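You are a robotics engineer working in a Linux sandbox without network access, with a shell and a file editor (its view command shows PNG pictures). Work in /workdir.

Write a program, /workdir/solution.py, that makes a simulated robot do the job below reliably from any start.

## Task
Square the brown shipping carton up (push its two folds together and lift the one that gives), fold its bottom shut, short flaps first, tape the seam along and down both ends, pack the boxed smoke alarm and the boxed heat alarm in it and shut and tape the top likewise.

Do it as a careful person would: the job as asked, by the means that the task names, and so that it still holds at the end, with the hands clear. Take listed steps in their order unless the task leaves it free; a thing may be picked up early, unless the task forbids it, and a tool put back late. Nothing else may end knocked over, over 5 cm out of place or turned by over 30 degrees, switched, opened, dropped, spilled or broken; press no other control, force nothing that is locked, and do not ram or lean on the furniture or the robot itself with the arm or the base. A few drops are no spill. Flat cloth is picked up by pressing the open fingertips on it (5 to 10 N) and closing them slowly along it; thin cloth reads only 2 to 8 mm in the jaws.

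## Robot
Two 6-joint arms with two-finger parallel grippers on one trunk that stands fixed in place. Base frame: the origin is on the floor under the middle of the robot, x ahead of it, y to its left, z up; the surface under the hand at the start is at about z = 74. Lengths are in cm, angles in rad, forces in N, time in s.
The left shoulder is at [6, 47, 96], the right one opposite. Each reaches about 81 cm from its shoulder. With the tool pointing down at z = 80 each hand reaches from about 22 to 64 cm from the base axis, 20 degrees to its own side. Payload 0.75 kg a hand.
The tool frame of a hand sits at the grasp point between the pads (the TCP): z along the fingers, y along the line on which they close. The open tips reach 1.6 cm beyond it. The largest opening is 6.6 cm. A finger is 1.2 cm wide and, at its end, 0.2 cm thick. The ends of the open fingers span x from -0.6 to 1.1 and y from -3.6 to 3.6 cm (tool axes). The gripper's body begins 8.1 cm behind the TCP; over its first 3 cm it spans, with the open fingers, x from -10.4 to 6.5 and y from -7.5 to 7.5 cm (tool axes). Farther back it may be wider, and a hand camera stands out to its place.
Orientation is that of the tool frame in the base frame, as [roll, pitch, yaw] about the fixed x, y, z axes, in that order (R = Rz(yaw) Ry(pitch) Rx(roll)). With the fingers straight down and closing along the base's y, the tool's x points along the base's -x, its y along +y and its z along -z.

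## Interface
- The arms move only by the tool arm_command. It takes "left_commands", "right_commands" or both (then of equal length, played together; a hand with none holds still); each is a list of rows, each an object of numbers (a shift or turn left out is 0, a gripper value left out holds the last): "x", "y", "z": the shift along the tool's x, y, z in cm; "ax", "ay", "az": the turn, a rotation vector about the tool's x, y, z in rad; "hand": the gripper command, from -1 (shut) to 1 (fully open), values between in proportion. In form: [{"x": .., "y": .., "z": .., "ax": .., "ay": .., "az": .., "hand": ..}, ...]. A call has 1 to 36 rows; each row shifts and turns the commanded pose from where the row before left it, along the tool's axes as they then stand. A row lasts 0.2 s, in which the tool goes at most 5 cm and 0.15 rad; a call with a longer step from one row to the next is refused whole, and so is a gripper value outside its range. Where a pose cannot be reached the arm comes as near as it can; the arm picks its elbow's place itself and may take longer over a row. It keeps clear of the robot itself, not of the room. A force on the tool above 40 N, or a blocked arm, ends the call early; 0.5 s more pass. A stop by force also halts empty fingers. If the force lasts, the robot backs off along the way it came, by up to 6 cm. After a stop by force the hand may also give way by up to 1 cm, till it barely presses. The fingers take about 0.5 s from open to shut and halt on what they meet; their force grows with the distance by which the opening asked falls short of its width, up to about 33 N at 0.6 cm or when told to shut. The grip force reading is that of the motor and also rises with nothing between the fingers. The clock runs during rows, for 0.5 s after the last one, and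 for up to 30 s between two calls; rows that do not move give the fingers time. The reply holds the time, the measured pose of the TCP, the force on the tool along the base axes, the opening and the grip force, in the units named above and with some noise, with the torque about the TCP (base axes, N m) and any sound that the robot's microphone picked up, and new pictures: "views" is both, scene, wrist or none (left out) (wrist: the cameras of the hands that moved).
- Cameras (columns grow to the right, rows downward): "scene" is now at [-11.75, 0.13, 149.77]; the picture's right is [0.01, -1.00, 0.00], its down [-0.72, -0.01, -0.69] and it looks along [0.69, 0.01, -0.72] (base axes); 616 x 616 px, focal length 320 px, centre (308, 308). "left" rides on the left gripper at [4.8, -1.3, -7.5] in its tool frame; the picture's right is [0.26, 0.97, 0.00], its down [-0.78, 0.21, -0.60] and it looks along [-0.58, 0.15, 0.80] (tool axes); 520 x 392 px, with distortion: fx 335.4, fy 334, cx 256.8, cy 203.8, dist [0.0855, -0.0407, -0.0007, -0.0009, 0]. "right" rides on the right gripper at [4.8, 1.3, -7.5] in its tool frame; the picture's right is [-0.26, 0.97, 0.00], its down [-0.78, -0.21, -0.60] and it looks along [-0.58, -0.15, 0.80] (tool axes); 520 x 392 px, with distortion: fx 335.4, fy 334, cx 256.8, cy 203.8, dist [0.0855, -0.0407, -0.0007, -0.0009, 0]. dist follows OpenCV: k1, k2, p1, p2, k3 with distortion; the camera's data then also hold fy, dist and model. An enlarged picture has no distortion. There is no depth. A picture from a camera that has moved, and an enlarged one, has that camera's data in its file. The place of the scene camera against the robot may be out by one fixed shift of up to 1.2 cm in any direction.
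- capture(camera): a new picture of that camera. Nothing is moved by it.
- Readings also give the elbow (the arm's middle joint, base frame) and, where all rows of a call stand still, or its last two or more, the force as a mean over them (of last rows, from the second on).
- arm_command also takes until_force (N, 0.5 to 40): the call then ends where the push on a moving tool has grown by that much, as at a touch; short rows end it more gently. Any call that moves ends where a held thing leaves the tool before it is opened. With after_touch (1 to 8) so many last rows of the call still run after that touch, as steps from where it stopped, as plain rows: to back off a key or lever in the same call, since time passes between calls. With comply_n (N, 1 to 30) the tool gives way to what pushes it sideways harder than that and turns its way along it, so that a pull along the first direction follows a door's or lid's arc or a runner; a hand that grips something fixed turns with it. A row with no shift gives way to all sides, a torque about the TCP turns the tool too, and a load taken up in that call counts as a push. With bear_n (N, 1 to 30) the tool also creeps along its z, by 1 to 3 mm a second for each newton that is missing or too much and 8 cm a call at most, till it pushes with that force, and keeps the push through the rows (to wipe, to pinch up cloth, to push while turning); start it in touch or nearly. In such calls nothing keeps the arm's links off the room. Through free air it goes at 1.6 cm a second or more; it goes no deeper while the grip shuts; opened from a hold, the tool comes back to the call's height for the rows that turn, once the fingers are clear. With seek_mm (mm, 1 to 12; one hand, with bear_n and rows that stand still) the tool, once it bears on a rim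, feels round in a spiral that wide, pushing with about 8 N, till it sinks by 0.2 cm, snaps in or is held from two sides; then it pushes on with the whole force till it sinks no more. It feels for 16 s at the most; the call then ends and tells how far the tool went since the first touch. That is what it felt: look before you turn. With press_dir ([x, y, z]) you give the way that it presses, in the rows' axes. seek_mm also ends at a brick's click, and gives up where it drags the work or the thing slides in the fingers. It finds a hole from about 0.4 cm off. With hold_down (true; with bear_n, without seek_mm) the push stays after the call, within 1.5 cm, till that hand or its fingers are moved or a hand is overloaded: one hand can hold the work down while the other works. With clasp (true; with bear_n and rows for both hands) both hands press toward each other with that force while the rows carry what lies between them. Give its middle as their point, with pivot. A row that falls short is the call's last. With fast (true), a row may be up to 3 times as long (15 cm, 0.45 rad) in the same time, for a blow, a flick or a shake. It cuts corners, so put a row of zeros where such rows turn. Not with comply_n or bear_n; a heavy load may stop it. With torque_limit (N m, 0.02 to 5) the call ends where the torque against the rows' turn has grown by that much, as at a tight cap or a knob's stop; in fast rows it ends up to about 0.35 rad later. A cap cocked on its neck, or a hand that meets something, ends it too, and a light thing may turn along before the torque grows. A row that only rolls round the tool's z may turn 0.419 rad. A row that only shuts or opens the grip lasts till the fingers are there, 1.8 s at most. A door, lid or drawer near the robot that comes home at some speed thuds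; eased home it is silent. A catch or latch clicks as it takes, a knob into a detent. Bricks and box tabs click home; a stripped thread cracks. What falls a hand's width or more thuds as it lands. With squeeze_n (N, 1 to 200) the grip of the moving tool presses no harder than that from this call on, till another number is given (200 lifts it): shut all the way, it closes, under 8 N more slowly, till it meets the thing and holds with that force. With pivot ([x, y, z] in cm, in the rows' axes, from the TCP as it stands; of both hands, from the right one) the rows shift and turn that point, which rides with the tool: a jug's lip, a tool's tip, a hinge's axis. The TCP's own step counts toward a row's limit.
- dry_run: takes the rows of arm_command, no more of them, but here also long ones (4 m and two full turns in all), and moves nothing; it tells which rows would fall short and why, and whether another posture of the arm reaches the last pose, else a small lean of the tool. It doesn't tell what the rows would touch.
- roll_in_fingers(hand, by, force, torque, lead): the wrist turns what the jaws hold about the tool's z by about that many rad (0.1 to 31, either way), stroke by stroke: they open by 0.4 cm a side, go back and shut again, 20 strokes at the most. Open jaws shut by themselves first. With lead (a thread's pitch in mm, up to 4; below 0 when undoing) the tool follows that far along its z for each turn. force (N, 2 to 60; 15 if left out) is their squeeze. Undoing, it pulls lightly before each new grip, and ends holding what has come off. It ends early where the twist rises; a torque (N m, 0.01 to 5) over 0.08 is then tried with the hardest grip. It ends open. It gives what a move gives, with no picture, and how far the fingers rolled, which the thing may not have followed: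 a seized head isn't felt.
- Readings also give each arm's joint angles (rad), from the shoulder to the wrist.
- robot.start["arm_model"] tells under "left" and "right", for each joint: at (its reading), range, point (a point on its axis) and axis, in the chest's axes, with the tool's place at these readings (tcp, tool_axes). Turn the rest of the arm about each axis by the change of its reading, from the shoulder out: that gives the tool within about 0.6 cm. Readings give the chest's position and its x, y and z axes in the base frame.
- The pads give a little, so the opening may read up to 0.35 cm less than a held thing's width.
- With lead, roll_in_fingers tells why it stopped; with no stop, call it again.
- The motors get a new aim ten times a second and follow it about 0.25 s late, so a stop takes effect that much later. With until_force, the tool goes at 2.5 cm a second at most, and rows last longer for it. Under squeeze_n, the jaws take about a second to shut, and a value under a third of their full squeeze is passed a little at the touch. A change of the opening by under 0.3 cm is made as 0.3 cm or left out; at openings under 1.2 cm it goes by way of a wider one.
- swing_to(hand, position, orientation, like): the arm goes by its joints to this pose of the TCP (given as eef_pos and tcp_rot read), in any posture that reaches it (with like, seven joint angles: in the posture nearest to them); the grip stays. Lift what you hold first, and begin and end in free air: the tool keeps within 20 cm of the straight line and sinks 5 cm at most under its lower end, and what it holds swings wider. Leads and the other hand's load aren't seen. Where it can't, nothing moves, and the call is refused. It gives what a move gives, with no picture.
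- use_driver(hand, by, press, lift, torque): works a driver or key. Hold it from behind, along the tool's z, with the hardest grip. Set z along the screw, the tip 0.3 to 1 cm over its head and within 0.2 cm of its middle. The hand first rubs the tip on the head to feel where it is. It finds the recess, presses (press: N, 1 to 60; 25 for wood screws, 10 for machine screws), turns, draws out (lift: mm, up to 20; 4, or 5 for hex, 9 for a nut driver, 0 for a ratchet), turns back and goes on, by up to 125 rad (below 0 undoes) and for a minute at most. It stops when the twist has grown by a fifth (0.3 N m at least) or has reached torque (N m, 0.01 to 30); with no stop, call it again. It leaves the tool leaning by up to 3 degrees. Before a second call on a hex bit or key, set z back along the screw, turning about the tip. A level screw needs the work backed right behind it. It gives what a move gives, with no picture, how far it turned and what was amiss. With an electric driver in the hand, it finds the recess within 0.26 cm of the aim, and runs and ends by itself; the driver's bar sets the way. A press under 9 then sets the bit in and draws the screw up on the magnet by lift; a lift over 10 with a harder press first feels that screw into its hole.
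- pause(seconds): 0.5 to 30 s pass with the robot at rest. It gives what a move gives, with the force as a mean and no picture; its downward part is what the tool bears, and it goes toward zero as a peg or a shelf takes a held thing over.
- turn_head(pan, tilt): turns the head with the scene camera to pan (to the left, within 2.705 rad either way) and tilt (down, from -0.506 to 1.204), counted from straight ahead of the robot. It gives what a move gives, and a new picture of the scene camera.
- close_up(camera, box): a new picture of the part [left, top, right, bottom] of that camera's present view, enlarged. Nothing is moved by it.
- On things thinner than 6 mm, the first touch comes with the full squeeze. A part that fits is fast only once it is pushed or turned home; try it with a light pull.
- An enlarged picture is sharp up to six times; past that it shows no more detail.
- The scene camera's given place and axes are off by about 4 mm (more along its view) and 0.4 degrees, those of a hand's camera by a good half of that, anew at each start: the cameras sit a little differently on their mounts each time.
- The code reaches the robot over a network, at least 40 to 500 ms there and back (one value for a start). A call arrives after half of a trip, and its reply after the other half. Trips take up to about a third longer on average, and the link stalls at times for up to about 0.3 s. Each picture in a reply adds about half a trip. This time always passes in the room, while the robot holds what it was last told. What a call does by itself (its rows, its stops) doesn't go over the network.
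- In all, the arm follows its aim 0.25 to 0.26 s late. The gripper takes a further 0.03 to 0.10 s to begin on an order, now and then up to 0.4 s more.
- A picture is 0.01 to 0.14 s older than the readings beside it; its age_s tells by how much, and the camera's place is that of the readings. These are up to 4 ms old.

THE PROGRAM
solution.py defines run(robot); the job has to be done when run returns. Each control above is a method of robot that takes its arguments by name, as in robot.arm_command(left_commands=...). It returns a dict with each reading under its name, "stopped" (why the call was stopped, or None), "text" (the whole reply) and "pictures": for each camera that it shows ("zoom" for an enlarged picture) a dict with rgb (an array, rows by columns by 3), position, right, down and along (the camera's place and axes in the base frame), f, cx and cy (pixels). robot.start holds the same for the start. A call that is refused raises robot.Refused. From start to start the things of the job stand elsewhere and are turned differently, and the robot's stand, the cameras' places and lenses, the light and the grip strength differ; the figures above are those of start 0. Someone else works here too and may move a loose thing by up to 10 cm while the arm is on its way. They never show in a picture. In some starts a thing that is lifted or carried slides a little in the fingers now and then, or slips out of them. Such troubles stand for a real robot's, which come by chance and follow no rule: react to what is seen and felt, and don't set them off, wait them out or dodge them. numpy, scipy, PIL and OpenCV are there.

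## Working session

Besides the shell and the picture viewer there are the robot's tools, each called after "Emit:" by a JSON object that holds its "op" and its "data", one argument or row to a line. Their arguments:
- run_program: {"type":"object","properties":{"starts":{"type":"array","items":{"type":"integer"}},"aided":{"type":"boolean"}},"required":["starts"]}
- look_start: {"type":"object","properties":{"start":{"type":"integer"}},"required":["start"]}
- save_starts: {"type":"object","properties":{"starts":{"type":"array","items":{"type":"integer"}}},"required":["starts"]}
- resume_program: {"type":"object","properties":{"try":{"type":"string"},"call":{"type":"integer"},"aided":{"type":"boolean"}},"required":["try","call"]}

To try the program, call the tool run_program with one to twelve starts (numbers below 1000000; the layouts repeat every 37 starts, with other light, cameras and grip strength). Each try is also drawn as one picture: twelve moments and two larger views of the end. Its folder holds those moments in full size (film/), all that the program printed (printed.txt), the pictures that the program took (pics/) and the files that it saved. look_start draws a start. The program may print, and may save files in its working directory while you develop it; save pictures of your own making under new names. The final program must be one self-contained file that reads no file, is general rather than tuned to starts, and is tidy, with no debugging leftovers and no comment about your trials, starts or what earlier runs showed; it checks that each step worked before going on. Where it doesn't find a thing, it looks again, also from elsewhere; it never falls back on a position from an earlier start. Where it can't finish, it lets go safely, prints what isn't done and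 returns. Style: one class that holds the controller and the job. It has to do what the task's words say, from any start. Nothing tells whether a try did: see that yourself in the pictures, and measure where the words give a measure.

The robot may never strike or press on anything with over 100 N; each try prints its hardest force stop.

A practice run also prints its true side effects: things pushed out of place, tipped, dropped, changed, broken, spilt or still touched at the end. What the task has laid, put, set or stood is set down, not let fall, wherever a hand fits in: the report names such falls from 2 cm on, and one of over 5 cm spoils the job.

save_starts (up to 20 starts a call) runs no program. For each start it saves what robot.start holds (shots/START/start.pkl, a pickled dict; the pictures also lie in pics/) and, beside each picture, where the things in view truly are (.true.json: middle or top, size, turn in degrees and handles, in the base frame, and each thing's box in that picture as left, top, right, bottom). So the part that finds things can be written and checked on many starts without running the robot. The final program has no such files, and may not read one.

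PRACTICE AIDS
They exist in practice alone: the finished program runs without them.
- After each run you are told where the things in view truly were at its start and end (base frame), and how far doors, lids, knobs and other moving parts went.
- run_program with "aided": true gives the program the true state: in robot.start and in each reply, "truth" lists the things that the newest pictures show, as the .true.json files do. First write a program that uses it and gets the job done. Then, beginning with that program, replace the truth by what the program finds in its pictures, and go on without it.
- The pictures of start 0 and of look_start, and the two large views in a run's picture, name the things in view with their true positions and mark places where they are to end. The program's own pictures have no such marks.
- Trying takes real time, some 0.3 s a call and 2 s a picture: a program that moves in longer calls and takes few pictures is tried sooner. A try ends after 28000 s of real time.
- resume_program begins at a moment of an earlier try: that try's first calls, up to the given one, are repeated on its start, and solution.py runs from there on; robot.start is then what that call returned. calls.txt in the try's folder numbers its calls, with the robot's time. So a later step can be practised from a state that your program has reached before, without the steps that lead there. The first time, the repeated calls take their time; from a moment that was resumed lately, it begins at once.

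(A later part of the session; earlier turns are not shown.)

```bash
cd /workdir; cat src/b_things.py src/b_vision.py src/d_see.py
```

```text
# ---------------------------------------------------------------------------- the things

TABLE, DECK, DECK_EDGE = 74.0, 83.3, 18.3  # the deck is the plate that carries the arms
DECK_BLOCK = Place(vec(DECK_EDGE - 25, 0, TABLE), 0), vec(50, 140, DECK - TABLE)
BOARD = 0.35
LENGTH, WIDTH, HEIGHT, FLAP = 24.0, 17.0, 12.6, 8.6  # of the carton, inside
END, FLANK = LENGTH / 2 + BOARD, WIDTH / 2 + BOARD  # outer faces, from its middle
FLAT = LENGTH + WIDTH
TUBE = HEIGHT + 2 * FLAP - 0.2
AJAR = 4  # the least angle of the short walls that tells an opened carton from a flat one
HINGES = {"bottom": TABLE + 20.85, "top": TABLE + 12.43}  # of the short flaps, with that end up
CLASPS = {"bottom": (TABLE + TUBE / 2, 0, OPEN), "top": (TABLE + 9.3, -90, 4.4)}  # z, pitch and opening of the hands
WORK, TAPING = Place(vec(37.5, -5, TABLE), 0), Place(vec(37.5, -14.5, TABLE), 49)  # where both arms get at it
BOX, BAND = vec(10.4, 5.2, 10.4), 2.2  # the narrow faces are coloured, and a band at the top of the broad ones
SLOTS = vec(-6, -3, DECK), vec(7, -3, DECK)  # where the boxes wait
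TIPPING = (3.4, 2.6), (2.5, 6.5), (1.5, 9.7), (1.5, 8.5), (-1, 8.3)  # the way of the fingers that stand a fallen box up
BOX_WEIGHT, GUN_WEIGHT = 1.7, 4.0
BOXES = {"smoke alarm": "red", "heat alarm": "blue"}

# The gun's frame: x from the handle to the roller, z along the roller; it travels toward -y.
GUN_MIDDLE, GUN_ROLLER = vec(0, 0, 2.9), vec(14.3, -5.15, 2.95)
ROLLER, TAIL = 1.05, -4.7  # its radius, and its height at the ends of a strip
HANDLE = 2.2  # as the jaws read it
GUN_TIP, GUN_SPAN = 15.3, 28.3  # its x, and its distance from where the end of the handle is gripped
GUN_GIVE = 0.2  # cm by which the roller yields to each newton, unseen by the joints
GUN_GRASP = Aim(vec(-4.2, -1.69, 2.7), ry(-45) @ DOWN @ rz(180))
GUN_SAG = 8  # by which it turns in the pads, until its handle lies against the palm

TIP = vec(0, 0, 1.6)
UPPER_CORNER, LOWER_CORNER = vec(-0.6, 0, 1.6), vec(0.6, 0, 1.6)  # of a leaning hand's tips


def clearance(points, place, size):
    """Distance of points from a cuboid that stands on `place`."""
    outside = np.abs(place.local(points) - size[2] / 2 * UP) - size / 2
    return (np.linalg.norm(np.maximum(outside, 0), axis=1) + np.minimum(outside.max(axis=1), 0)).min()


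# ---------------------------------------------------------------------------- seeing
# A shape is a function of the camera's place in the thing's own frame. It gives, for each
# colour, the convex solids of that colour as sets of points.

def cuboid(xs, ys, zs):
    return np.array(list(product(xs, ys, zs)), float)


SHUT_FINGERS = np.vstack([cuboid((-0.35, 0.35), (-0.1, 0.1), [1.6]), cuboid((-1.5, 1.5), (-1.35, 1.35), [-1.5])])

BOX_SPOTS = np.vstack([cuboid(range(-14, 18, 2), range(-24, 24, 2), [DECK]),
                       cuboid(range(20, 72, 2), range(-44, 42, 2), [TABLE])])
GUN_SPOTS = cuboid(range(20, 64, 2), range(-80, -20, 2), [TABLE])

HAND_VIEW = [0, 0, 520, 392]  # all of a hand camera's picture
SEEN_TIP = vec(0, 0, 1.25)  # where a picture shows them to end
CAMERA_PLAY = vec(0.8, 0.8, 0.8, 0.006, 0.006, 0.006)  # how far the camera may be off (cm, rad) ...
JOINT_PLAY = np.radians([0.5, 0.3, 0.4, 2, 2, 2])  # ... and the joints
# Where the fingertips are shown: x, distance to either side, z, lean and forward lean.
POSTURES = ((28, 30, 102, 0, 10), (26, 14, 94, 0, 25), (34, 12, 96, 0, 15), (36, 6, 92, 45, -5),
            (38, 8, 94, 50, -15), (26, 6, 98, 60, 20), (26, 26, 102, 60, 25), (38, 28, 92, 40, 35),
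            (36, 30, 94, 35, -20), (26, 30, 102, 25, -10))


def box_shape(colour, band):
    x, y, z = BOX / vec(2, 2, 1)

    def shape(eye):
        sides = [cuboid([end], (-y, y), (0, z)) for end in (-x, x) if eye[0] / end > 1]
        return {colour: [cuboid((-x, x), (-y, y), (z - band, z))] + sides}
    return shape


def fallen_box_shape(colour):
    """A box on one of its broad faces, its top toward y."""
    x, z, y = BOX / vec(2, 1, 2)

    def shape(eye):
        sides = [cuboid([end], (-y, y), (0, z)) for end in (-x, x) if eye[0] / end > 1]
        sides += [cuboid((-x, x), [end], (0, z)) for end in (-y, y) if eye[1] / end > 1]
        return {colour: [cuboid((-x, x), (y - BAND, y), [z])] + sides, "white": [cuboid((-x, x), (-y, y - BAND), [z])]}
    return shape


def cylinder(x, y, radius, zs):
    return np.array([(x + radius * cos(a), y + radius * sin(a), z) for z in zs for a in range(0, 360, 15)])


def gun_shape(eye):
    handle = np.array([(x, -1.69 + 1.2 * cos(a), 2.9 + 1.8 * sin(a)) for x in (-15.35, -2.2) for a in range(0, 360, 30)])
    roll, roller = cylinder(3.8, 0.92, 5.35, (0.55, 5.35)), cylinder(*GUN_ROLLER[:2], 1.1, (0.55, 5.35))
    if abs(unit(eye)[2]) < 0.3:  # edge on
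        return {"handle": [handle], "tape": [np.vstack([roll, roller])]}
    return {"handle": [handle], "roll": [roll]}


def flipped_gun_shape(eye):
    """The gun upside down, with its side plate over the roll."""
    shape = {colour: [solid * vec(1, -1, -1) + 2 * GUN_MIDDLE for solid in solids] for colour, solids in gun_shape(UP).items()}
    return {**shape, "white": [np.array([(14, 5, 5.7), (6.2, -2.4, 5.7), (-3.5, -1.8, 5.7), (-3.5, 3.6, 5.7)])]}


def tube_shape(eye, angle):
    """The carton lying on a long wall, its short walls at that angle; flat, it has its middle at the origin."""
    angle = np.clip(angle, 0, 135)
    wall, out = WIDTH * vec(cos(angle), sin(angle)), BOARD * vec(-sin(angle), cos(angle))
    left, right, lift = vec(0, BOARD), vec(LENGTH, BOARD), vec(0, BOARD)
    section = [left - lift, right - lift, right - out, right + wall - out,
               right + wall + lift, left + wall + lift, left + wall + out, left + out]
    return {"card": [np.array([(x, FLAT / 2 - across, z) for across, z in section for x in (-TUBE / 2, TUBE / 2)])]}


def carton_shape(eye, bend, hinges):
    """The standing carton, its upper long flaps bent inward by that angle."""
    bend = np.clip(bend, -25, 90)
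    rim = FLANK - FLAP * sin(bend)
    return {"card": [np.vstack([cuboid((-FLANK, FLANK), (-END, END), (TABLE - hinges, 1.2 * BOARD)),
                                cuboid((-rim, rim), (BOARD - END, END - BOARD), [BOARD + FLAP * cos(bend)])])]}


def tints(rgb):
    """Brightness, redness and yellowness of each pixel; shadows change only the first."""
    red, green, blue = cv2.split(np.log(cv2.GaussianBlur(rgb.astype(np.float32), (0, 0), 0.9) + 4))
    return np.dstack([np.maximum(red, blue), red - green, green - blue])


class View:
    """A picture from a camera whose place and axes are put right by `correction`."""

    def __init__(self, picture, correction, table_tint=np.zeros(3)):
        self.picture, self.tint = picture, tints(picture["rgb"]) - table_tint.astype(np.float32)
        self.correct(correction)
        light, red, yellow = cv2.split(self.tint)
        grey = np.clip(-5 * (red + yellow + 0.1), 0, 1) * (red > -0.35)
        doubt = 1 - grey * np.clip(0.1 - light, 0.6, 0.9)  # grey may be the robot, in front of the thing
        deck = self.mask([cuboid((0, DECK_EDGE), (-70, 70), [DECK])], 0, light.shape[::-1])
        glare = np.where(yellow < -0.12, np.interp(light, [-1.2, -0.3, 0.2], [-1, 0, 0.2]), -1)

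        def evidence(excess):
            excess = np.clip(excess, -1, 1)
            return np.where(excess < 0, excess * doubt, excess)

        is_red, is_tape = (red - 0.6 * yellow - 0.3) / 0.15, np.minimum(yellow - 0.22, red - 0.15) / 0.06
        is_card = np.minimum((red + 0.6 * yellow - 0.06) / 0.03, -is_red)
        self.evidence = {"card": np.where(deck, -0.1, evidence(is_card)),
                         "red": np.maximum(evidence(is_red), glare),
                         "blue": np.maximum(evidence((-red - 0.38) / 0.1), glare),
                         "white": np.minimum(2 * grey - 1, np.clip(5 * (light + 0.6), -1, 1)),
                         "handle": evidence(is_red),
                         "tape": evidence(is_tape),
                         "roll": evidence(np.maximum(is_red, is_tape)),
                         "dark": np.clip(np.minimum(-5 * (light + 0.95), 8 * (red + 0.4)), -1, 1)}

    def correct(self, correction):
        self.position = self.picture["position"] + correction[:3]
        self.axes = turn(correction[3:]) @ np.array([self.picture[axis] for axis in ("right", "down", "along")])

    def pixels(self, points):
        seen = (points - self.position) @ self.axes.T
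        return self.picture["f"] * seen[..., :2] / seen[..., 2:] + vec(self.picture["cx"], self.picture["cy"])

    def scale(self, point):
        """Pixels to the centimetre at that point."""
        return self.picture["f"] / ((point - self.position) @ self.axes[2])

    def sample(self, layer, points):
        columns, rows = np.clip(self.pixels(points), 0, vec(*layer.shape[1::-1]) - 1).astype(int).T
        return layer[rows, columns]

    def mask(self, solids, corner, size):
        mask = np.zeros(size[::-1], np.uint8)
        for solid in solids:
            pixels = np.clip(self.pixels(solid) - corner - 0.5, -1e4, 1e4)
            outline = cv2.convexHull(np.round(16 * pixels).astype(np.int32))
            cv2.fillConvexPoly(mask, outline, 1, shift=4)
        return mask

    def cover(self, shape, place, *form):
        """The evidence within a shape's outline, roughly in square centimetres and as a share of it."""
        total, area, rot = 0.0, 1.0, place.rot
        for colour, solids in shape(place.local(self.position), *form).items():
            layer, solids = self.evidence[colour], [place.origin + solid @ rot.T for solid in solids]
            pixels = self.pixels(np.vstack(solids))
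            low = np.clip(pixels.min(axis=0).astype(int) - 1, 0, np.array(layer.shape[::-1]) - 1)
            high = np.clip(pixels.max(axis=0).astype(int) + 2, low + 1, layer.shape[::-1])
            mask = self.mask(solids, low, high - low)
            total += float((layer[low[1]:high[1], low[0]:high[0]] * mask).sum())
            area += cv2.countNonZero(mask)
        return total * ((self.position[2] - TABLE) / self.picture["f"]) ** 2, total / area

    def climb(self, shape, posed, count):
        """The values near zero at which `posed` puts the shape over the most evidence."""
        values = np.zeros(count)
        for size in (2, -0.6, 0.3):
            simplex = values + size * np.eye(count + 1, count, -1)
            values = minimize(lambda values: -self.cover(shape, *posed(values))[0], values, method="Nelder-Mead",
                              options={"initial_simplex": simplex, "xatol": 0.03, "fatol": 0.3}).x
        return values

    def fit(self, shape, guess, *form):
        """The best place near the guess and the best form, and their share of evidence."""
        def posed(values):
            return (Place(guess.at(*values[:2], 0), guess.yaw + 4 * values[2]), *(form + 4 * values[3:]))

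        best = posed(self.climb(shape, posed, 3 + len(form)))
        return (*best, self.cover(shape, *best)[1])

    def fit_grasp(self, shape, pose, grasp):
        """How a thing sits between pads that close along its y, and the share of evidence."""
        def slid(values):
            return Aim(grasp.pos + vec(values[0], 0, values[1]), ry(3 * values[2]) @ grasp.rot)

        best = slid(self.climb(shape, lambda values: [Frame.held(pose, slid(values))], 3))
        return best, self.cover(shape, Frame.held(pose, best))[1]

    def search(self, shape, spots, yaws, forms):
        """The likeliest place and form of a shape whose first solid is over one of the spots."""
        guesses = []
        for form in forms:
            colour, solids = next(iter(shape(UP, *form).items()))
            middle = solids[0].mean(axis=0)
            layer = cv2.dilate(self.evidence[colour], np.ones((5, 5)))
            guesses += [(Place(spot - rz(yaw) @ (middle * vec(1, 1, 0)), yaw), *form) for yaw in yaws
                        for spot in spots[self.sample(layer, spots + middle[2] * UP) > 0.5]]
        guesses = sorted(guesses, key=lambda guess: -self.cover(shape, *guess)[0])[:5]
        fits = [self.fit(shape, *guess)[:-1] for guess in guesses]
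        return max(fits, key=lambda fit: self.cover(shape, *fit)[0], default=None)

    def fingertips(self, pose):
        """The pixel at which the tips of a hand's shut fingers are seen, and how clearly."""
        tip = pose.pos + pose.rot @ TIP
        radius, reach = (int(size * self.scale(tip)) for size in (1.6, 3.5))
        corner = self.pixels(tip).astype(int) - radius
        disc = cv2.circle(np.zeros((2 * radius + 1,) * 2, np.float32), (radius, radius), radius, 1, -1)
        fingers = self.mask([pose.pos + SHUT_FINGERS @ pose.rot.T], corner, disc.shape)
        template = disc * (fingers - fingers[disc > 0].mean()).astype(np.float32)
        window = cv2.getRectSubPix(self.evidence["dark"], (2 * (radius + reach) + 1,) * 2,
                                   tuple(map(float, corner + radius)))
        _, match, _, found = cv2.minMaxLoc(cv2.matchTemplate(window, template, cv2.TM_CCORR))
        return self.pixels(tip) + found - reach, match / np.abs(template).sum()

    # ------------------------------------------------------------------------ looking

    def look(self, centre=None, size=0):
        """The scene, or so many centimetres all round a point of it."""
        if centre is None or self.overview is None:
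            picture = self.robot.capture(camera="scene")["pictures"]["scene"]
            self.overview = View(picture, self.correction, self.table_tint)
        if centre is None:
            return self.overview
        limit = vec(*self.overview.tint.shape[1::-1])
        half = min(size * self.overview.scale(centre), limit.min() / 2)
        middle = np.clip(self.overview.pixels(centre), half, limit - half)
        box = np.r_[middle - half, middle + half].astype(int).tolist()
        return View(self.robot.close_up(camera="scene", box=box)["pictures"]["zoom"], self.correction, self.table_tint)

    def look_at(self, shape, place, *form):
        points = np.vstack(sum(shape(UP, *form).values(), []))
        low, high = points.min(axis=0), points.max(axis=0)
        return self.look(place.at(*(low + high) / 2), np.linalg.norm(high - low) / 2 + 7)

    def look_from(self, hand):
        """What the camera of a hand at rest shows."""
        picture = self.robot.close_up(camera=hand, box=HAND_VIEW)["pictures"]["zoom"]
        read, pose = self.reading(hand), self.measured(hand)
        rot = pose.rot @ read.rot.T
        placed = {axis: rot @ picture[axis] for axis in ("right", "down", "along")}
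        placed["position"] = pose.pos + rot @ (picture["position"] - read.pos)
        return View({**picture, **placed}, np.zeros(6), self.table_tint)

    def face(self, pan=0.0, tilt=1.1):
        self.reply = self.robot.turn_head(pan=pan, tilt=tilt)
        self.overview = View(self.reply["pictures"]["scene"], self.correction, self.table_tint)

    def edge_on(self, hand, point, lean, forward_lean):
        """Shut fingertips at that point, turned so that the scene camera sees their sharp outline."""
        along = leaning(hand, lean, 0, forward_lean)[:, 2]
        closing = unit(np.cross(along, point - self.overview.position))
        return Aim.touching(point, np.column_stack([np.cross(closing, along), closing, along]), TIP, 0)

    def sight_fingertips(self):
        """Shows the fingertips to the scene camera in many postures; gives the clear sightings."""
        sightings = []
        for x, spread, z, *leans in POSTURES:
            middle = vec(x, -8, z)
            self.travel(**{hand: self.edge_on(hand, middle + vec(0, side * spread, 0), *leans)
                           for hand, side in SIDE.items()})
            view = self.look(middle, spread + 8)
            for hand in SIDE:
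                pixel, match = view.fingertips(self.reading(hand))
                self.note("tip", hand, self.tool_point(hand, TIP), (pixel - view.pixels(self.tool_point(hand, TIP))) / view.scale(middle), match)
                if match > 0.75:
                    sightings.append((hand, self.reading(hand), view, pixel))
        self.go_home(*SIDE)
        return sightings

    def calibrate(self):
        """Learns the table's colour, how the camera sits and how far the joints stand from what they read."""
        self.face()
        tint = self.overview.sample(self.overview.tint, cuboid(range(28, 54), range(-70, 10), [TABLE]))
        tint = tint[tint[:, 2] > 0.6 * np.percentile(tint[:, 2], 60)]
        self.table_tint = np.median(tint[tint[:, 1] < np.percentile(tint[:, 1], 20) + 0.03], axis=0)

        def misses(values):
            self.correction = values[:6] * CAMERA_PLAY
            self.offset = dict(zip(SIDE, values[6:].reshape(2, 6) * JOINT_PLAY))
            for hand, reading, view, pixel in sightings:
                view.correct(self.correction)
                pose = offset_pose(hand, reading, self.offset[hand])
                tip = pose.pos + pose.rot @ SEEN_TIP
                yield (view.pixels(tip) - pixel) / view.scale(tip)

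        def errors(values):
            spreads = np.ravel(list(misses(values))) / 0.12
            return np.r_[spreads / (1 + spreads ** 2 / 4) ** 0.25, values]

        sightings = []
        for _ in range(3):
            self.offset = {hand: np.zeros(6) for hand in SIDE}
            sightings += self.sight_fingertips()
            for limit in (1.0, 0.5, 0.5):
                values = least_squares(errors, np.zeros(18)).x
                sightings = [seen for seen, miss in zip(sightings, list(misses(values))) if np.hypot(*miss) < limit]
            self.note("calibrated", len(sightings), self.correction * np.repeat([1, 57.3], 3), *[57.3 * o for o in self.offset.values()], np.std(list(misses(values))))
            if all(sum(seen[0] == hand for seen in sightings) >= 7 for hand in SIDE):
                self.overview = None
                return
        raise Trouble("the fingertips were not seen clearly")

    def find(self, name, shape, spots, yaws, forms=((),), guess=None):
        """Looks for a thing where it is expected, then all over, then with the head turned; gives place and form."""
        for gaze in ((), (), (0.35, 0.95), (-0.45, 0.95)):
            if gaze:
                self.face(*gaze)
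            guess = guess or self.look().search(shape, spots, yaws, forms)
            *found, share = self.look_at(shape, *guess).fit(shape, *guess) if guess else [0]
            if gaze:
                self.face()
            self.note("seen", name, *found[:1], share, *found[1:])
            if share > 0.3 and found[0].distance(guess[0]) < 5:
                self.seen[name] = (lambda eye: shape(eye, *found[1:])), found[0]
                return found
            guess = None
        raise Trouble(f"the {name} was not found")

    def confirm(self, name):
        """Checks that a thing is where it was found, as far as the hands next to it let that be seen."""
        shape, place = self.seen[name]
        view = self.look_at(shape, place)
        best = view.fit(shape, place)[0]
        (area, share), (best_area, _) = view.cover(shape, place), view.cover(shape, best)
        self.note("still", place, best, area, best_area, share)
        leeway = 1.2 if name == "carton" else 0.5
        if share < 0.05 or best_area > min(1.1 * area + 1.5, area + 18) and best.distance(place) > leeway:
            raise Trouble(f"the {name} has been moved")

    def find_box(self, name):
        return self.find(name, box_shape(BOXES[name], self.bands[name]), BOX_SPOTS, range(0, 180, 30))[0]

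    def find_fallen(self, name):
        """The place of a box or the gun if it looks more as if it had fallen over than as it should."""
        def best(shape):
            guess = self.look().search(shape, spots, range(0, 360, 30), [()])
            return self.look_at(shape, *guess).fit(shape, *guess) if guess else (None, 0)

        if name not in self.astray:
            return None
        if name in BOXES:
            fallen, usual, spots = fallen_box_shape(BOXES[name]), box_shape(BOXES[name], self.bands[name]), BOX_SPOTS
        else:
            fallen, usual, spots = flipped_gun_shape, gun_shape, GUN_SPOTS
        place, share = best(fallen)
        self.note("fallen", name, place, share, best(usual)[1], loud=True)
        if share < max(best(usual)[1], 0.2):
            return None
        self.seen[name] = fallen, place
        return place

    def find_gun(self):
        return self.find("tape gun", gun_shape, GUN_SPOTS, range(-180, 180, 20))[0]

    def find_tube(self, guess=None):
        """The place of the lying carton, and the angle of its short walls."""
        spots = cuboid(range(24, 60, 4), range(-44, 24, 4), [TABLE])
        tube, angle = self.find("carton", tube_shape, spots, range(-45, 46, 15), [[2], [25], [55], [88]], guess)
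        return tube, np.clip(angle, 0, 135)

    def find_carton(self, end, is_open=False):
        """Notes where the carton stands with that end up; gives how far its upper long flaps are bent in."""
        spots = cuboid(range(22, 60, 3), range(-36, 20, 3), [HINGES[end]])
        shape, bend = partial(carton_shape, hinges=HINGES[end]), 0 if is_open else 62
        place = self.carton.level(HINGES[end])
        self.carton, bend = self.find("carton", shape, spots, place.yaw + np.arange(-45, 46, 15), [[bend]], (place, bend))
        return bend
```

```bash
cd /workdir; cat src/c_motion.py; cat src/z_dev.py
```

```text
class CartonPacker:
    """The controller of both arms, and the job."""

    def __init__(self, robot):
        self.robot = robot
        self.reply = robot.start
        self.aim, self.commanded, self.loaded, self.heading, self.trim = {}, {}, {}, {}, {}
        self.jaw = {hand: None for hand in SIDE}
        self.correction = np.zeros(6)  # of the scene camera: a shift and a turn
        self.offset = {hand: np.zeros(6) for hand in SIDE}  # of the joints, from what they read
        self.table_tint = np.zeros(3)
        self.overview = None
        self.gripping, self.put_back = None, None  # the hand that has a box or the gun, and how to be rid of it
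        self.seen = {}  # the shape and place of each thing when it was last found
        self.carton = None
        self.unpacked = list(BOXES)
        self.astray = set()  # the things that were reached for and not set down
        self.bands = dict.fromkeys(BOXES, BAND)  # none shows at the top of a box that stands on a side
        self.gun_home, self.gun_grasp = None, GUN_GRASP
        self.rises = cycle((0.78, 0.68, 0.86, 0.6))  # heights at which to try the right fold
        self.heard = []
        self.taped = set()  # the ends that have had a whole strip
        for hand in SIDE:
            self.restart_from(hand, self.reading(hand))

    # ------------------------------------------------------------------------ motion

    def reading(self, hand):
        rot = Rotation.from_euler("xyz", self.reply[hand + "_tcp_rot"]).as_matrix()
        return Aim(np.array(self.reply[hand + "_eef_pos"], float), rot)

    def measured(self, hand):
        return offset_pose(hand, self.reading(hand), self.offset[hand])

    def tool_point(self, hand, tip):
        pose = self.measured(hand)
        return pose.pos + pose.rot @ tip

    def miss(self, hand):
        """How far the hand reads off its aim."""
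        return self.measured(hand).pos - self.aim[hand].pos

    def opening(self, hand):
        return self.reply[hand + "_gripper_width"]

    def restart_from(self, hand, pose):
        self.commanded[hand], self.aim[hand] = pose, offset_pose(hand, pose, self.offset[hand])
        self.loaded[hand] = inverse(hand, pose.pos, pose.rot) + self.offset[hand]
        self.heading[hand], self.trim[hand] = np.zeros(6), np.zeros(6)

    def command_for(self, hand, aim):
        """The pose to command so that the soft, sticky joints come to rest at the aim."""
        q = inverse(hand, aim.pos, aim.rot)
        pos, rot, jacobian = forward(hand, q)
        if np.linalg.norm(pos - aim.pos) > 1.5:
            raise Trouble(f"the {hand} hand cannot reach {aim.pos.round()}")
        lever = jacobian.T @ np.r_[UP, np.cross(-0.1 * rot[:, 2], UP)]
        loaded = q + (jacobian.T @ aim.wrench + SAG * lever) / STIFFNESS
        self.heading[hand] = np.clip(self.heading[hand] + (loaded - self.loaded[hand]) / 0.002, -1, 1)
        self.loaded[hand] = loaded
        friction = FRICTION + SHOULDER_FRICTION * abs(lever[1]) * np.eye(6)[1]
        q = loaded + friction * self.heading[hand] + self.trim[hand] - self.offset[hand]
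        low = JOINT_LOW + vec(0, 0, 0.22, 0, -0.1, 0)
        return Aim(*forward(hand, np.clip(q, low + 0.01, JOINT_HIGH - 0.01))[:2], aim.jaw)

    def play(self, steps):
        """Runs one row per aim; `steps` has a list of equal length for each moving hand."""
        hands = list(steps)
        poses, sources = [[self.commanded[hand] for hand in hands]], []
        for index, aims in enumerate(zip(*steps.values())):
            before, after = poses[-1], [self.command_for(hand, aim) for hand, aim in zip(hands, aims)]
            parts = max(a.steps_to(b, 4.9, 0.145) for a, b in zip(before, after))
            poses += [[a.toward(b, (i + 1) / parts) for a, b in zip(before, after)] for i in range(parts)]
            sources += [index] * parts
        for first in range(0, len(sources), 36):
            chunk = poses[first:first + 37]
            self.reply = self.robot.arm_command(**{
                hand + "_commands": [self.row(hand, a[i], b[i]) for a, b in zip(chunk, chunk[1:])]
                for i, hand in enumerate(hands)})
            self.heard += re.findall("rip|snap", "".join(re.findall("heard:.*", self.reply["text"])))
            if self.reply["stopped"] or "out of reach" in self.reply["text"]:
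                row = re.search(r"row (\d+)", self.reply["stopped"] or "")
                done = sources[min(first + int(row.group(1)), len(sources) - 1)] if row else 0
                rest = {hand: aims[done:] for hand, aims in steps.items()}
                return self.after_stop(rest)
            self.commanded.update(zip(hands, chunk[-1]))
        self.aim.update({hand: aims[-1] for hand, aims in steps.items()})

    def after_stop(self, rest):
        """Goes on if the jaws merely lost touch with something that they were pushing."""
        reason, aims = self.reply["stopped"], dict(self.aim)
        for hand in SIDE if reason else rest:
            self.restart_from(hand, self.reading(hand))
            self.jaw[hand] = None
        if not reason or "left the tool" not in reason:
            raise Trouble(reason or "a pose was out of reach")
        if self.gripping and f"({self.gripping} hand)" in reason:
            self.gripping = None
            raise Trouble("a thing slipped out of the fingers")
        count = len(next(iter(rest.values())))
        self.play({hand: rest.get(hand, [aims[hand]] * count) for hand in SIDE})

    def row(self, hand, before, after):
        values = np.r_[(after.pos - before.pos) @ before.rot, rotvec(before.rot.T @ after.rot)]
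        row = dict(zip(("x", "y", "z", "ax", "ay", "az"), values.tolist()))
        if after.jaw is not None and after.jaw != self.jaw[hand]:
            self.jaw[hand] = after.jaw
            row["hand"] = 2 * after.jaw / OPEN - 1
        return row

    def move(self, speed=3.0, **ways):
        """Takes hands in straight lines, side by side, through an aim or a list of aims each."""
        ways = {hand: [self.aim[hand]] + (way if isinstance(way, list) else [way]) for hand, way in ways.items()}
        steps = {hand: [] for hand in ways}
        for leg in range(1, min(map(len, ways.values()))):
            count = max(way[leg - 1].steps_to(way[leg], speed, 0.04 + 0.03 * speed) for way in ways.values())
            for hand, way in ways.items():
                steps[hand] += [way[leg - 1].toward(way[leg], (i + 1) / count) for i in range(count)]
        self.play(steps)

    def move_both(self, pairs, speed=3.0):
        self.move(speed, **{hand: [pair[hand] for pair in pairs] for hand in pairs[0]})

    def travel(self, **goals):
        """Takes hands by their joints to far poses, never lower than the line from start to goal."""
        ends = {hand: [inverse(hand, aim.pos, aim.rot) for aim in (self.aim[hand], goal)]
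                for hand, goal in goals.items()}
        count = 2 + int(max((np.abs(b - a) * vec(15, 13, 11, 8, 8, 7.5)).max() for a, b in ends.values()))
        outline, shares, steps = hand_outline(OPEN), np.linspace(0, 1, count + 1), {}
        for hand, (start, end) in ends.items():
            poses = [forward(hand, start + share * (end - start))[:2] for share in shares]
            lows = np.array([pos[2] + (outline @ rot[2]).min() for pos, rot in poses])
            lifts = np.maximum(lows[0] + shares * (lows[-1] - lows[0]) - lows, 0)
            steps[hand] = [self.aim[hand].toward(goals[hand], share)._replace(pos=pos + lift * UP, rot=rot)
                           for share, (pos, rot), lift in zip(shares, poses, lifts)][1:]
        self.play(steps)

    def settle(self, *hands, limit=1.7):
        """Trims the commands until hands in free air read what they are aimed at."""
        self.check_arrival(*hands, limit=limit)
        for _ in range(3):
            off = [hand for hand in hands if np.linalg.norm(self.miss(hand)) > 0.15]
            if not off:
                return
            for hand in off:
                aim, pose = self.aim[hand], self.measured(hand)
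                error = inverse(hand, aim.pos, aim.rot) - inverse(hand, pose.pos, pose.rot)
                self.trim[hand] = np.clip(self.trim[hand] + 0.8 * error, -0.04, 0.04)
                self.heading[hand] = np.where(np.abs(error) > 0.0015, np.sign(error), self.heading[hand])
            self.play({hand: [self.aim[hand]] for hand in off})

    def check_arrival(self, *hands, limit=1.7):
        for hand in hands:
            self.note("q arrival", np.linalg.norm(self.miss(hand)), self.miss(hand))
            if np.linalg.norm(self.miss(hand)) > limit:
                raise Trouble(f"the {hand} hand ran into something")

    def felt(self, hand):
        """The force on the hand beyond the one it is aimed to exert, judged by how its joints are bent."""
        aim, pose = self.aim[hand], self.measured(hand)
        q = inverse(hand, pose.pos, pose.rot)
        bent = q - inverse(hand, aim.pos, aim.rot)
        return np.linalg.lstsq(forward(hand, q)[2][:3].T / STIFFNESS[:, None], bent, rcond=None)[0]

    def touch_down(self, *hands):
        """Lowers hands until both their motors and their lag tell of a touch, and aims them at where they rest."""
        def rests(hand):
            force = self.reply[hand + "_force"][2]
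            return force > friction.setdefault(hand, force) + 2.5 and (self.felt(hand)[2] > 5 or self.miss(hand)[2] > 0.45)

        free, friction = hands, {}
        for _ in range(18):
            self.move(0.11, **{hand: self.aim[hand].shifted(-0.2 * UP) for hand in free})
            self.note("q down", *[np.r_[self.tool_point(hand, TIP)[2], self.miss(hand)[2], self.felt(hand)[2], self.reply[hand + "_force"][2]] for hand in hands])
            free = [hand for hand in free if not rests(hand)]
            if not free:
                self.aim.update({hand: self.aim[hand].shifted(self.miss(hand)[2] * UP) for hand in hands})
                return
        raise Trouble("a hand found nothing to rest on")

    def grip(self, hand, width, put_back):
        self.play({hand: [self.aim[hand]._replace(jaw=0)] * 3})
        if abs(self.opening(hand) - width) > 0.6:
            raise Trouble(f"the {hand} hand missed what it was to take")
        self.gripping, self.put_back = hand, put_back

    def release(self, hand, jaw=OPEN):
        self.gripping = None
        self.play({hand: [self.aim[hand]._replace(jaw=jaw)] * 3})

    def lift(self, height, *hands):
        """Takes the push off and then raises hands straight up from where they are."""
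        relaxed = {hand: self.aim[hand].slack()._replace(pos=self.measured(hand).pos) for hand in hands}
        self.move(2.0, **{hand: [aim, aim.shifted(height * UP)] for hand, aim in relaxed.items()})

    def drag(self, name, start, goal, contacts, hover):
        """Slides a thing under open fingertips; `contacts` has each hand's point and axes in the thing's frame."""
        def pressing(place, heights, press=0.0):
            aims = {}
            for (hand, (spot, rot)), height in zip(contacts.items(), np.broadcast_to(heights, len(contacts))):
                pull = 0.4 * unit(goal.at(*spot) - start.at(*spot) + 0.01)
                aims[hand] = Aim.touching(place.at(*spot) + height * UP, place.rot @ rot, LOWER_CORNER, OPEN,
                                          press * (pull - UP))
            return aims

        self.travel(**pressing(start, 14))
        self.move(**pressing(start, hover))
        self.settle(*contacts)
        self.confirm(name)
        self.move(0.5, **pressing(start, 0.6))
        self.touch_down(*contacts)
        levels = [min(self.aim[hand].pos[2] - aim.pos[2], 0.1) for hand, aim in pressing(start, 0).items()]
        self.move_both([pressing(start.toward(goal, share), levels, 9) for share in np.linspace(0, 1, 5)], 1.2)
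        self.lift(16, *contacts)
        self.go_home(*contacts)

    def clasp(self, name, clasping, way, squeeze):
        """Carries a thing between both hands; `clasping` gives their aims for a stage of the way, a gap and a push."""
        def raised(stage, gap, height):
            return {hand: aim.shifted(height * UP) for hand, aim in clasping(stage, gap).items()}

        first, last = way[0], way[-1]
        self.travel(**raised(first, 5, 16))
        self.move(**raised(first, 4.5, 10))
        self.confirm(name)
        self.move(2.0, **clasping(first, 3))
        self.settle(*SIDE)
        self.confirm(name)
        self.move_both([clasping(first)] + [clasping(stage, 0, squeeze) for stage in way], 1.2)
        self.note("clasped")
        self.move_both([clasping(last), clasping(last, 3)], 1.0)
        self.move(**raised(last, 6, 16))
        self.go_home(*SIDE)

    def swing(self, hand, pose):
        """Takes a hand in free air to a pose by the robot's own means, after which its command is known exactly."""
        joints = np.insert(inverse(hand, pose.pos, pose.rot) * JOINT_SIGN[hand], 2, 0)
        self.reply = self.robot.swing_to(hand=hand, position=pose.pos.tolist(), like=joints.tolist(),
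                                         orientation=Rotation.from_matrix(pose.rot).as_euler("xyz").tolist())
        self.restart_from(hand, pose)

    def go_home(self, *hands):
        for hand in hands:
            self.trim[hand] = np.zeros(6)
        self.travel(**{hand: HOME[hand] for hand in hands})

    def rise(self, hand, pose, level):
        """Takes a hand up from a pose to that level, or as far as its arm reaches."""
        way = [pose.shifted(height * UP) for height in np.arange(0, max(level - pose.pos[2], 5), 2)]
        with suppress(Trouble):
            self.move(2.5, **{hand: way[:1] + list(takewhile(lambda aim: joint_margin(hand, [aim]) > -0.05, way))})

    def retreat(self, hand):
        """Lets go of whatever a hand touches and takes it out of the way."""
        self.trim[hand] = np.zeros(6)
        eased = self.measured(hand).shifted(0.3 * UP)
        opened = eased._replace(jaw=min(self.opening(hand) + 2.5, OPEN))
        backed = opened.shifted(-3 * opened.rot[:, 2])
        for aims in ([eased, eased, opened, opened], [backed]):
            with suppress(Trouble):
                self.move(2.0, **{hand: aims})
        self.rise(hand, backed, 110)
        try:
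            self.go_home(hand)
        except Trouble:
            self.swing(hand, HOME[hand])

    def clear_hands(self):
        """Puts back what is held and takes both hands out of the way."""
        holder = self.gripping
        if holder and self.opening(holder) > 1:
            self.rise(holder, self.measured(holder), 118)
            self.retreat(OTHER[holder])
            with suppress(Trouble):
                self.put_back()
        self.gripping = None
        for hand in SIDE:
            if np.linalg.norm(self.measured(hand).pos - HOME[hand].pos) > 3:
                self.retreat(hand)

    def persist(self, action, *args, tries=4):
        """Does something that begins by looking, and begins it again if it goes wrong."""
        for _ in range(tries - 1):
            try:
                return action(*args)
            except Trouble as trouble:
                self.note("retry", action.__name__, trouble, loud=True)
                self.clear_hands()
        return action(*args)

# ============================================================================ DEV
import sys, base64, json, pickle, time, traceback
np.set_printoptions(precision=2, suppress=True, linewidth=170)
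STATE, FIRST, LAST, NOTES, LOUD = None, 0, 99, True, False
#CONFIG


def fmt(x):
    if isinstance(x, Place): return '(%.1f %.1f %.1f|%.0f)' % (*x.origin, x.yaw)
    if isinstance(x, (float, np.floating)): return '%.2f' % x
    return str(x)


def log(*a, loud=False):
    s = ' '.join(map(fmt, a)); open('log.txt', 'a').write(s + '\n')
    if loud or LOUD: print(s)


class Counting:
    def __init__(self, robot, n):
        self._r, self.n, self.start, self.Refused, self.heard, self.T, self.pic = robot, n, robot.start, robot.Refused, [], {}, None

    def __getattr__(self, name):
        def call(**kw):
            self.n += 1
            r = getattr(self._r, name)(**kw)
            if r.get('pictures'):
                self.pic = next(iter(r['pictures'].values())); self.truth = r.get('truth') or []
                self.T = {t['name'].replace('brown shipping carton ', ''): t for t in self.truth}
            for l in r['text'].split('\n'):
                if l.startswith('heard'):
                    self.heard.append(l[7:])
                    if set(l[7:].replace(',', ' ').split()) - {'rip', 'snap'}: log('  HEARD', self.n, l[:100], loud=True)
                elif name not in ('dry_run', 'capture', 'close_up', 'turn_head') and not l.startswith(('hardest', 'stops so', 'time', 'left_', 'right_', 'chest', 'head', 'left joints', 'right joints', 'truth')) and l.strip():
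                    log('  TEXT', self.n, l[:110], loud='left the tool' not in l)
            return r
        return call


def true_place(T, name, guess):
    if name in BOXES:
        t = T['boxed ' + name]; return Place(vec(*t['centre'][:2], t['foot_top_z'][0]), guess.yaw + wrap(t['yaw'] - guess.yaw, 180))
    if name == 'tape gun':
        t = T['red tape gun']; return Place(vec(*t['centre'][:2], TABLE), t['yaw'])
    if name == 'carton' and guess.origin[2] > 75: return true_carton(T, guess)
    t = T['inside']; p = Place(vec(*t['top'][:2], TABLE), t['yaw'] + 90)
    return Place(p.at(5.7, -8.5, 0), p.yaw)


class Dev(CartonPacker):
    def save(self, tag, **more):
        cam, name = self.robot.pic, 'g%03d_%s' % (self.robot.n, tag.replace(' ', '_'))
        cv2.imwrite(name + '.png', cam['rgb'][:, :, ::-1])
        json.dump({k: (v.tolist() if hasattr(v, 'tolist') else v) for k, v in cam.items() if k != 'rgb'} | {'truth': self.robot.truth, 'corr': self.correction.tolist(), 'tint': self.table_tint.tolist(), 'read': {k: v for k, v in self.reply.items() if k.startswith(('left', 'right'))}} | more, open(name + '.json', 'w'))

    def state(self):
        T = self.robot.T; g = lambda n, k='now': T.get(n, {}).get(k)
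        try: c = fmt(true_carton(T, self.carton))
        except Exception: c = ''
        r = lambda x: '-' if x is None else '%.0f' % x
        if 'back wall' in T and 'left wall' in T and abs(g('left wall', 'centre')[2] - 88.9) > 0.5 and (g('left bottom flap') or 0) < 5: c += ' %s %s' % (np.array(g('left wall', 'centre')), np.array(g('back wall', 'centre')))
        return f"| {c} wall {r(g('left wall'))} B {' '.join(r(g(n + ' bottom flap')) for n in ('left', 'right', 'front', 'back'))} T {' '.join(r(g(n + ' top flap')) for n in ('left', 'right', 'front', 'back'))}" + self.gun_state()

    def gun_state(self):
        t = self.robot.T.get('red tape gun')
        if not t or t['centre'][2] < 82 or 'handles' not in t: return ''
        try: K = true_carton(self.robot.T, self.carton)
        except Exception: return ''
        c, h = K.local(np.array(t['centre']))[0], K.local(np.array(t['handles'][0]))[0]
        return ' gun x %.1f tilt %s' % (c + (c - h) * 1.5, t.get('tilt'))

    def note(self, tag, *a, loud=False):
        s = ''
        if tag == 'seen':
            if isinstance(a[1], Place):
                self.save(a[0], place=[*a[1].origin, a[1].yaw])
                try:
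                    t = true_place(self.robot.T, a[0], a[1]); e = (a[1].origin - t.origin)[:2]; s = 'ERR %.2f %.2f %.1f' % (*e, wrap(a[1].yaw - t.yaw))
                    if a[0] in ('carton', 'lying carton'): s += ' ' + self.state()
                except Exception: pass
        elif tag in ('tip', 'box held', 'gun held'): self.save(tag, offset=[o.tolist() for o in self.offset.values()])
        elif tag == 'still': self.save(tag, place=[*a[0].origin, a[0].yaw])
        elif tag not in ('roll', 'calibrated') and not tag.startswith('q ') and (NOTES is True or any(tag.startswith(n) for n in NOTES) or tag in ('end', 'failed', 'retry')):
            self.look(self.carton.origin if self.carton else vec(38, -10, 80), 30); self.save(tag); s = self.state()
        log(self.robot.n, tag, *a, ' '.join(self.robot.heard), s, loud=loud); self.robot.heard.clear()

    def checkpoint(self, tag):
        st = {k: v for k, v in self.__dict__.items() if k not in ('robot', 'reply', 'overview', 'put_back', 'gun_rest', 'rises', 'seen')}
        plain = lambda v: ({'_t': type(v).__name__, 'v': tuple(v)} if isinstance(v, (Aim, Place)) else {k: plain(x) for k, x in v.items()} if isinstance(v, dict) else v)
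        open('cp_%03d_%s.b64' % (self.robot.n, tag.replace(' ', '_')), 'wb').write(base64.b64encode(pickle.dumps((self.robot.n, plain(st)))))
        log('==', self.robot.n, 't=%.0f' % self.reply['time'], tag)


def true_carton(T, guess):
    yaws = [np.degrees(np.arctan2(t['axis'][1], t['axis'][0])) for n, t in T.items() if 'flap' in n and n[0] in 'fb']
    yaws = yaws or [np.degrees(np.arctan2(t['axis'][1], t['axis'][0])) + 90 for n, t in T.items() if 'flap' in n]
    yaw = guess.yaw + np.mean([wrap(y + 90 - guess.yaw, 180) for y in yaws])
    walls = {n: np.array(T[n]['centre']) for n in ('left wall', 'right wall', 'back wall', 'brown shipping carton') if n in T}
    for a, b in (('left wall', 'right wall'), ('back wall', 'brown shipping carton')):
        if a in walls and b in walls: return Place((walls[a] + walls[b]) / 2, yaw)
    cs = []
    for n, w in walls.items():
        d = rz(yaw) @ (vec(0, 12.17, 0) if n[0] in 'lr' else vec(8.67, 0, 0))
        cs.append(min((w + d, w - d), key=lambda c: np.linalg.norm((c - guess.origin)[:2])))
    return Place(np.mean(cs, axis=0), yaw)


def run(robot):
    n, st = pickle.loads(base64.b64decode(STATE)) if STATE else (0, {})
    job = Dev(Counting(robot, n))
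    rich = lambda v: ({'Aim': Aim, 'Place': Place}[v['_t']](*v['v']) if '_t' in v else {k: rich(x) for k, x in v.items()}) if isinstance(v, dict) else v
    job.__dict__.update(rich(st))
    if 'gun_rest' in st: job.gun_home = job.gun_rest
    try:
        if 'custom' in globals(): return custom(job)
        for i, (name, step) in enumerate(job.steps()):
            if FIRST <= i <= LAST:
                job.checkpoint('%d %s' % (i, name)); step()
        job.checkpoint('%d end' % (LAST + 1)); job.note('end', loud=True)
    except Exception:
        log('FAILED', repr(sys.exc_info()[1])[:200], [f'{f.name}:{f.lineno}' for f in traceback.extract_tb(sys.exc_info()[2])][1:], loud=True); job.note('failed', loud=True)
```

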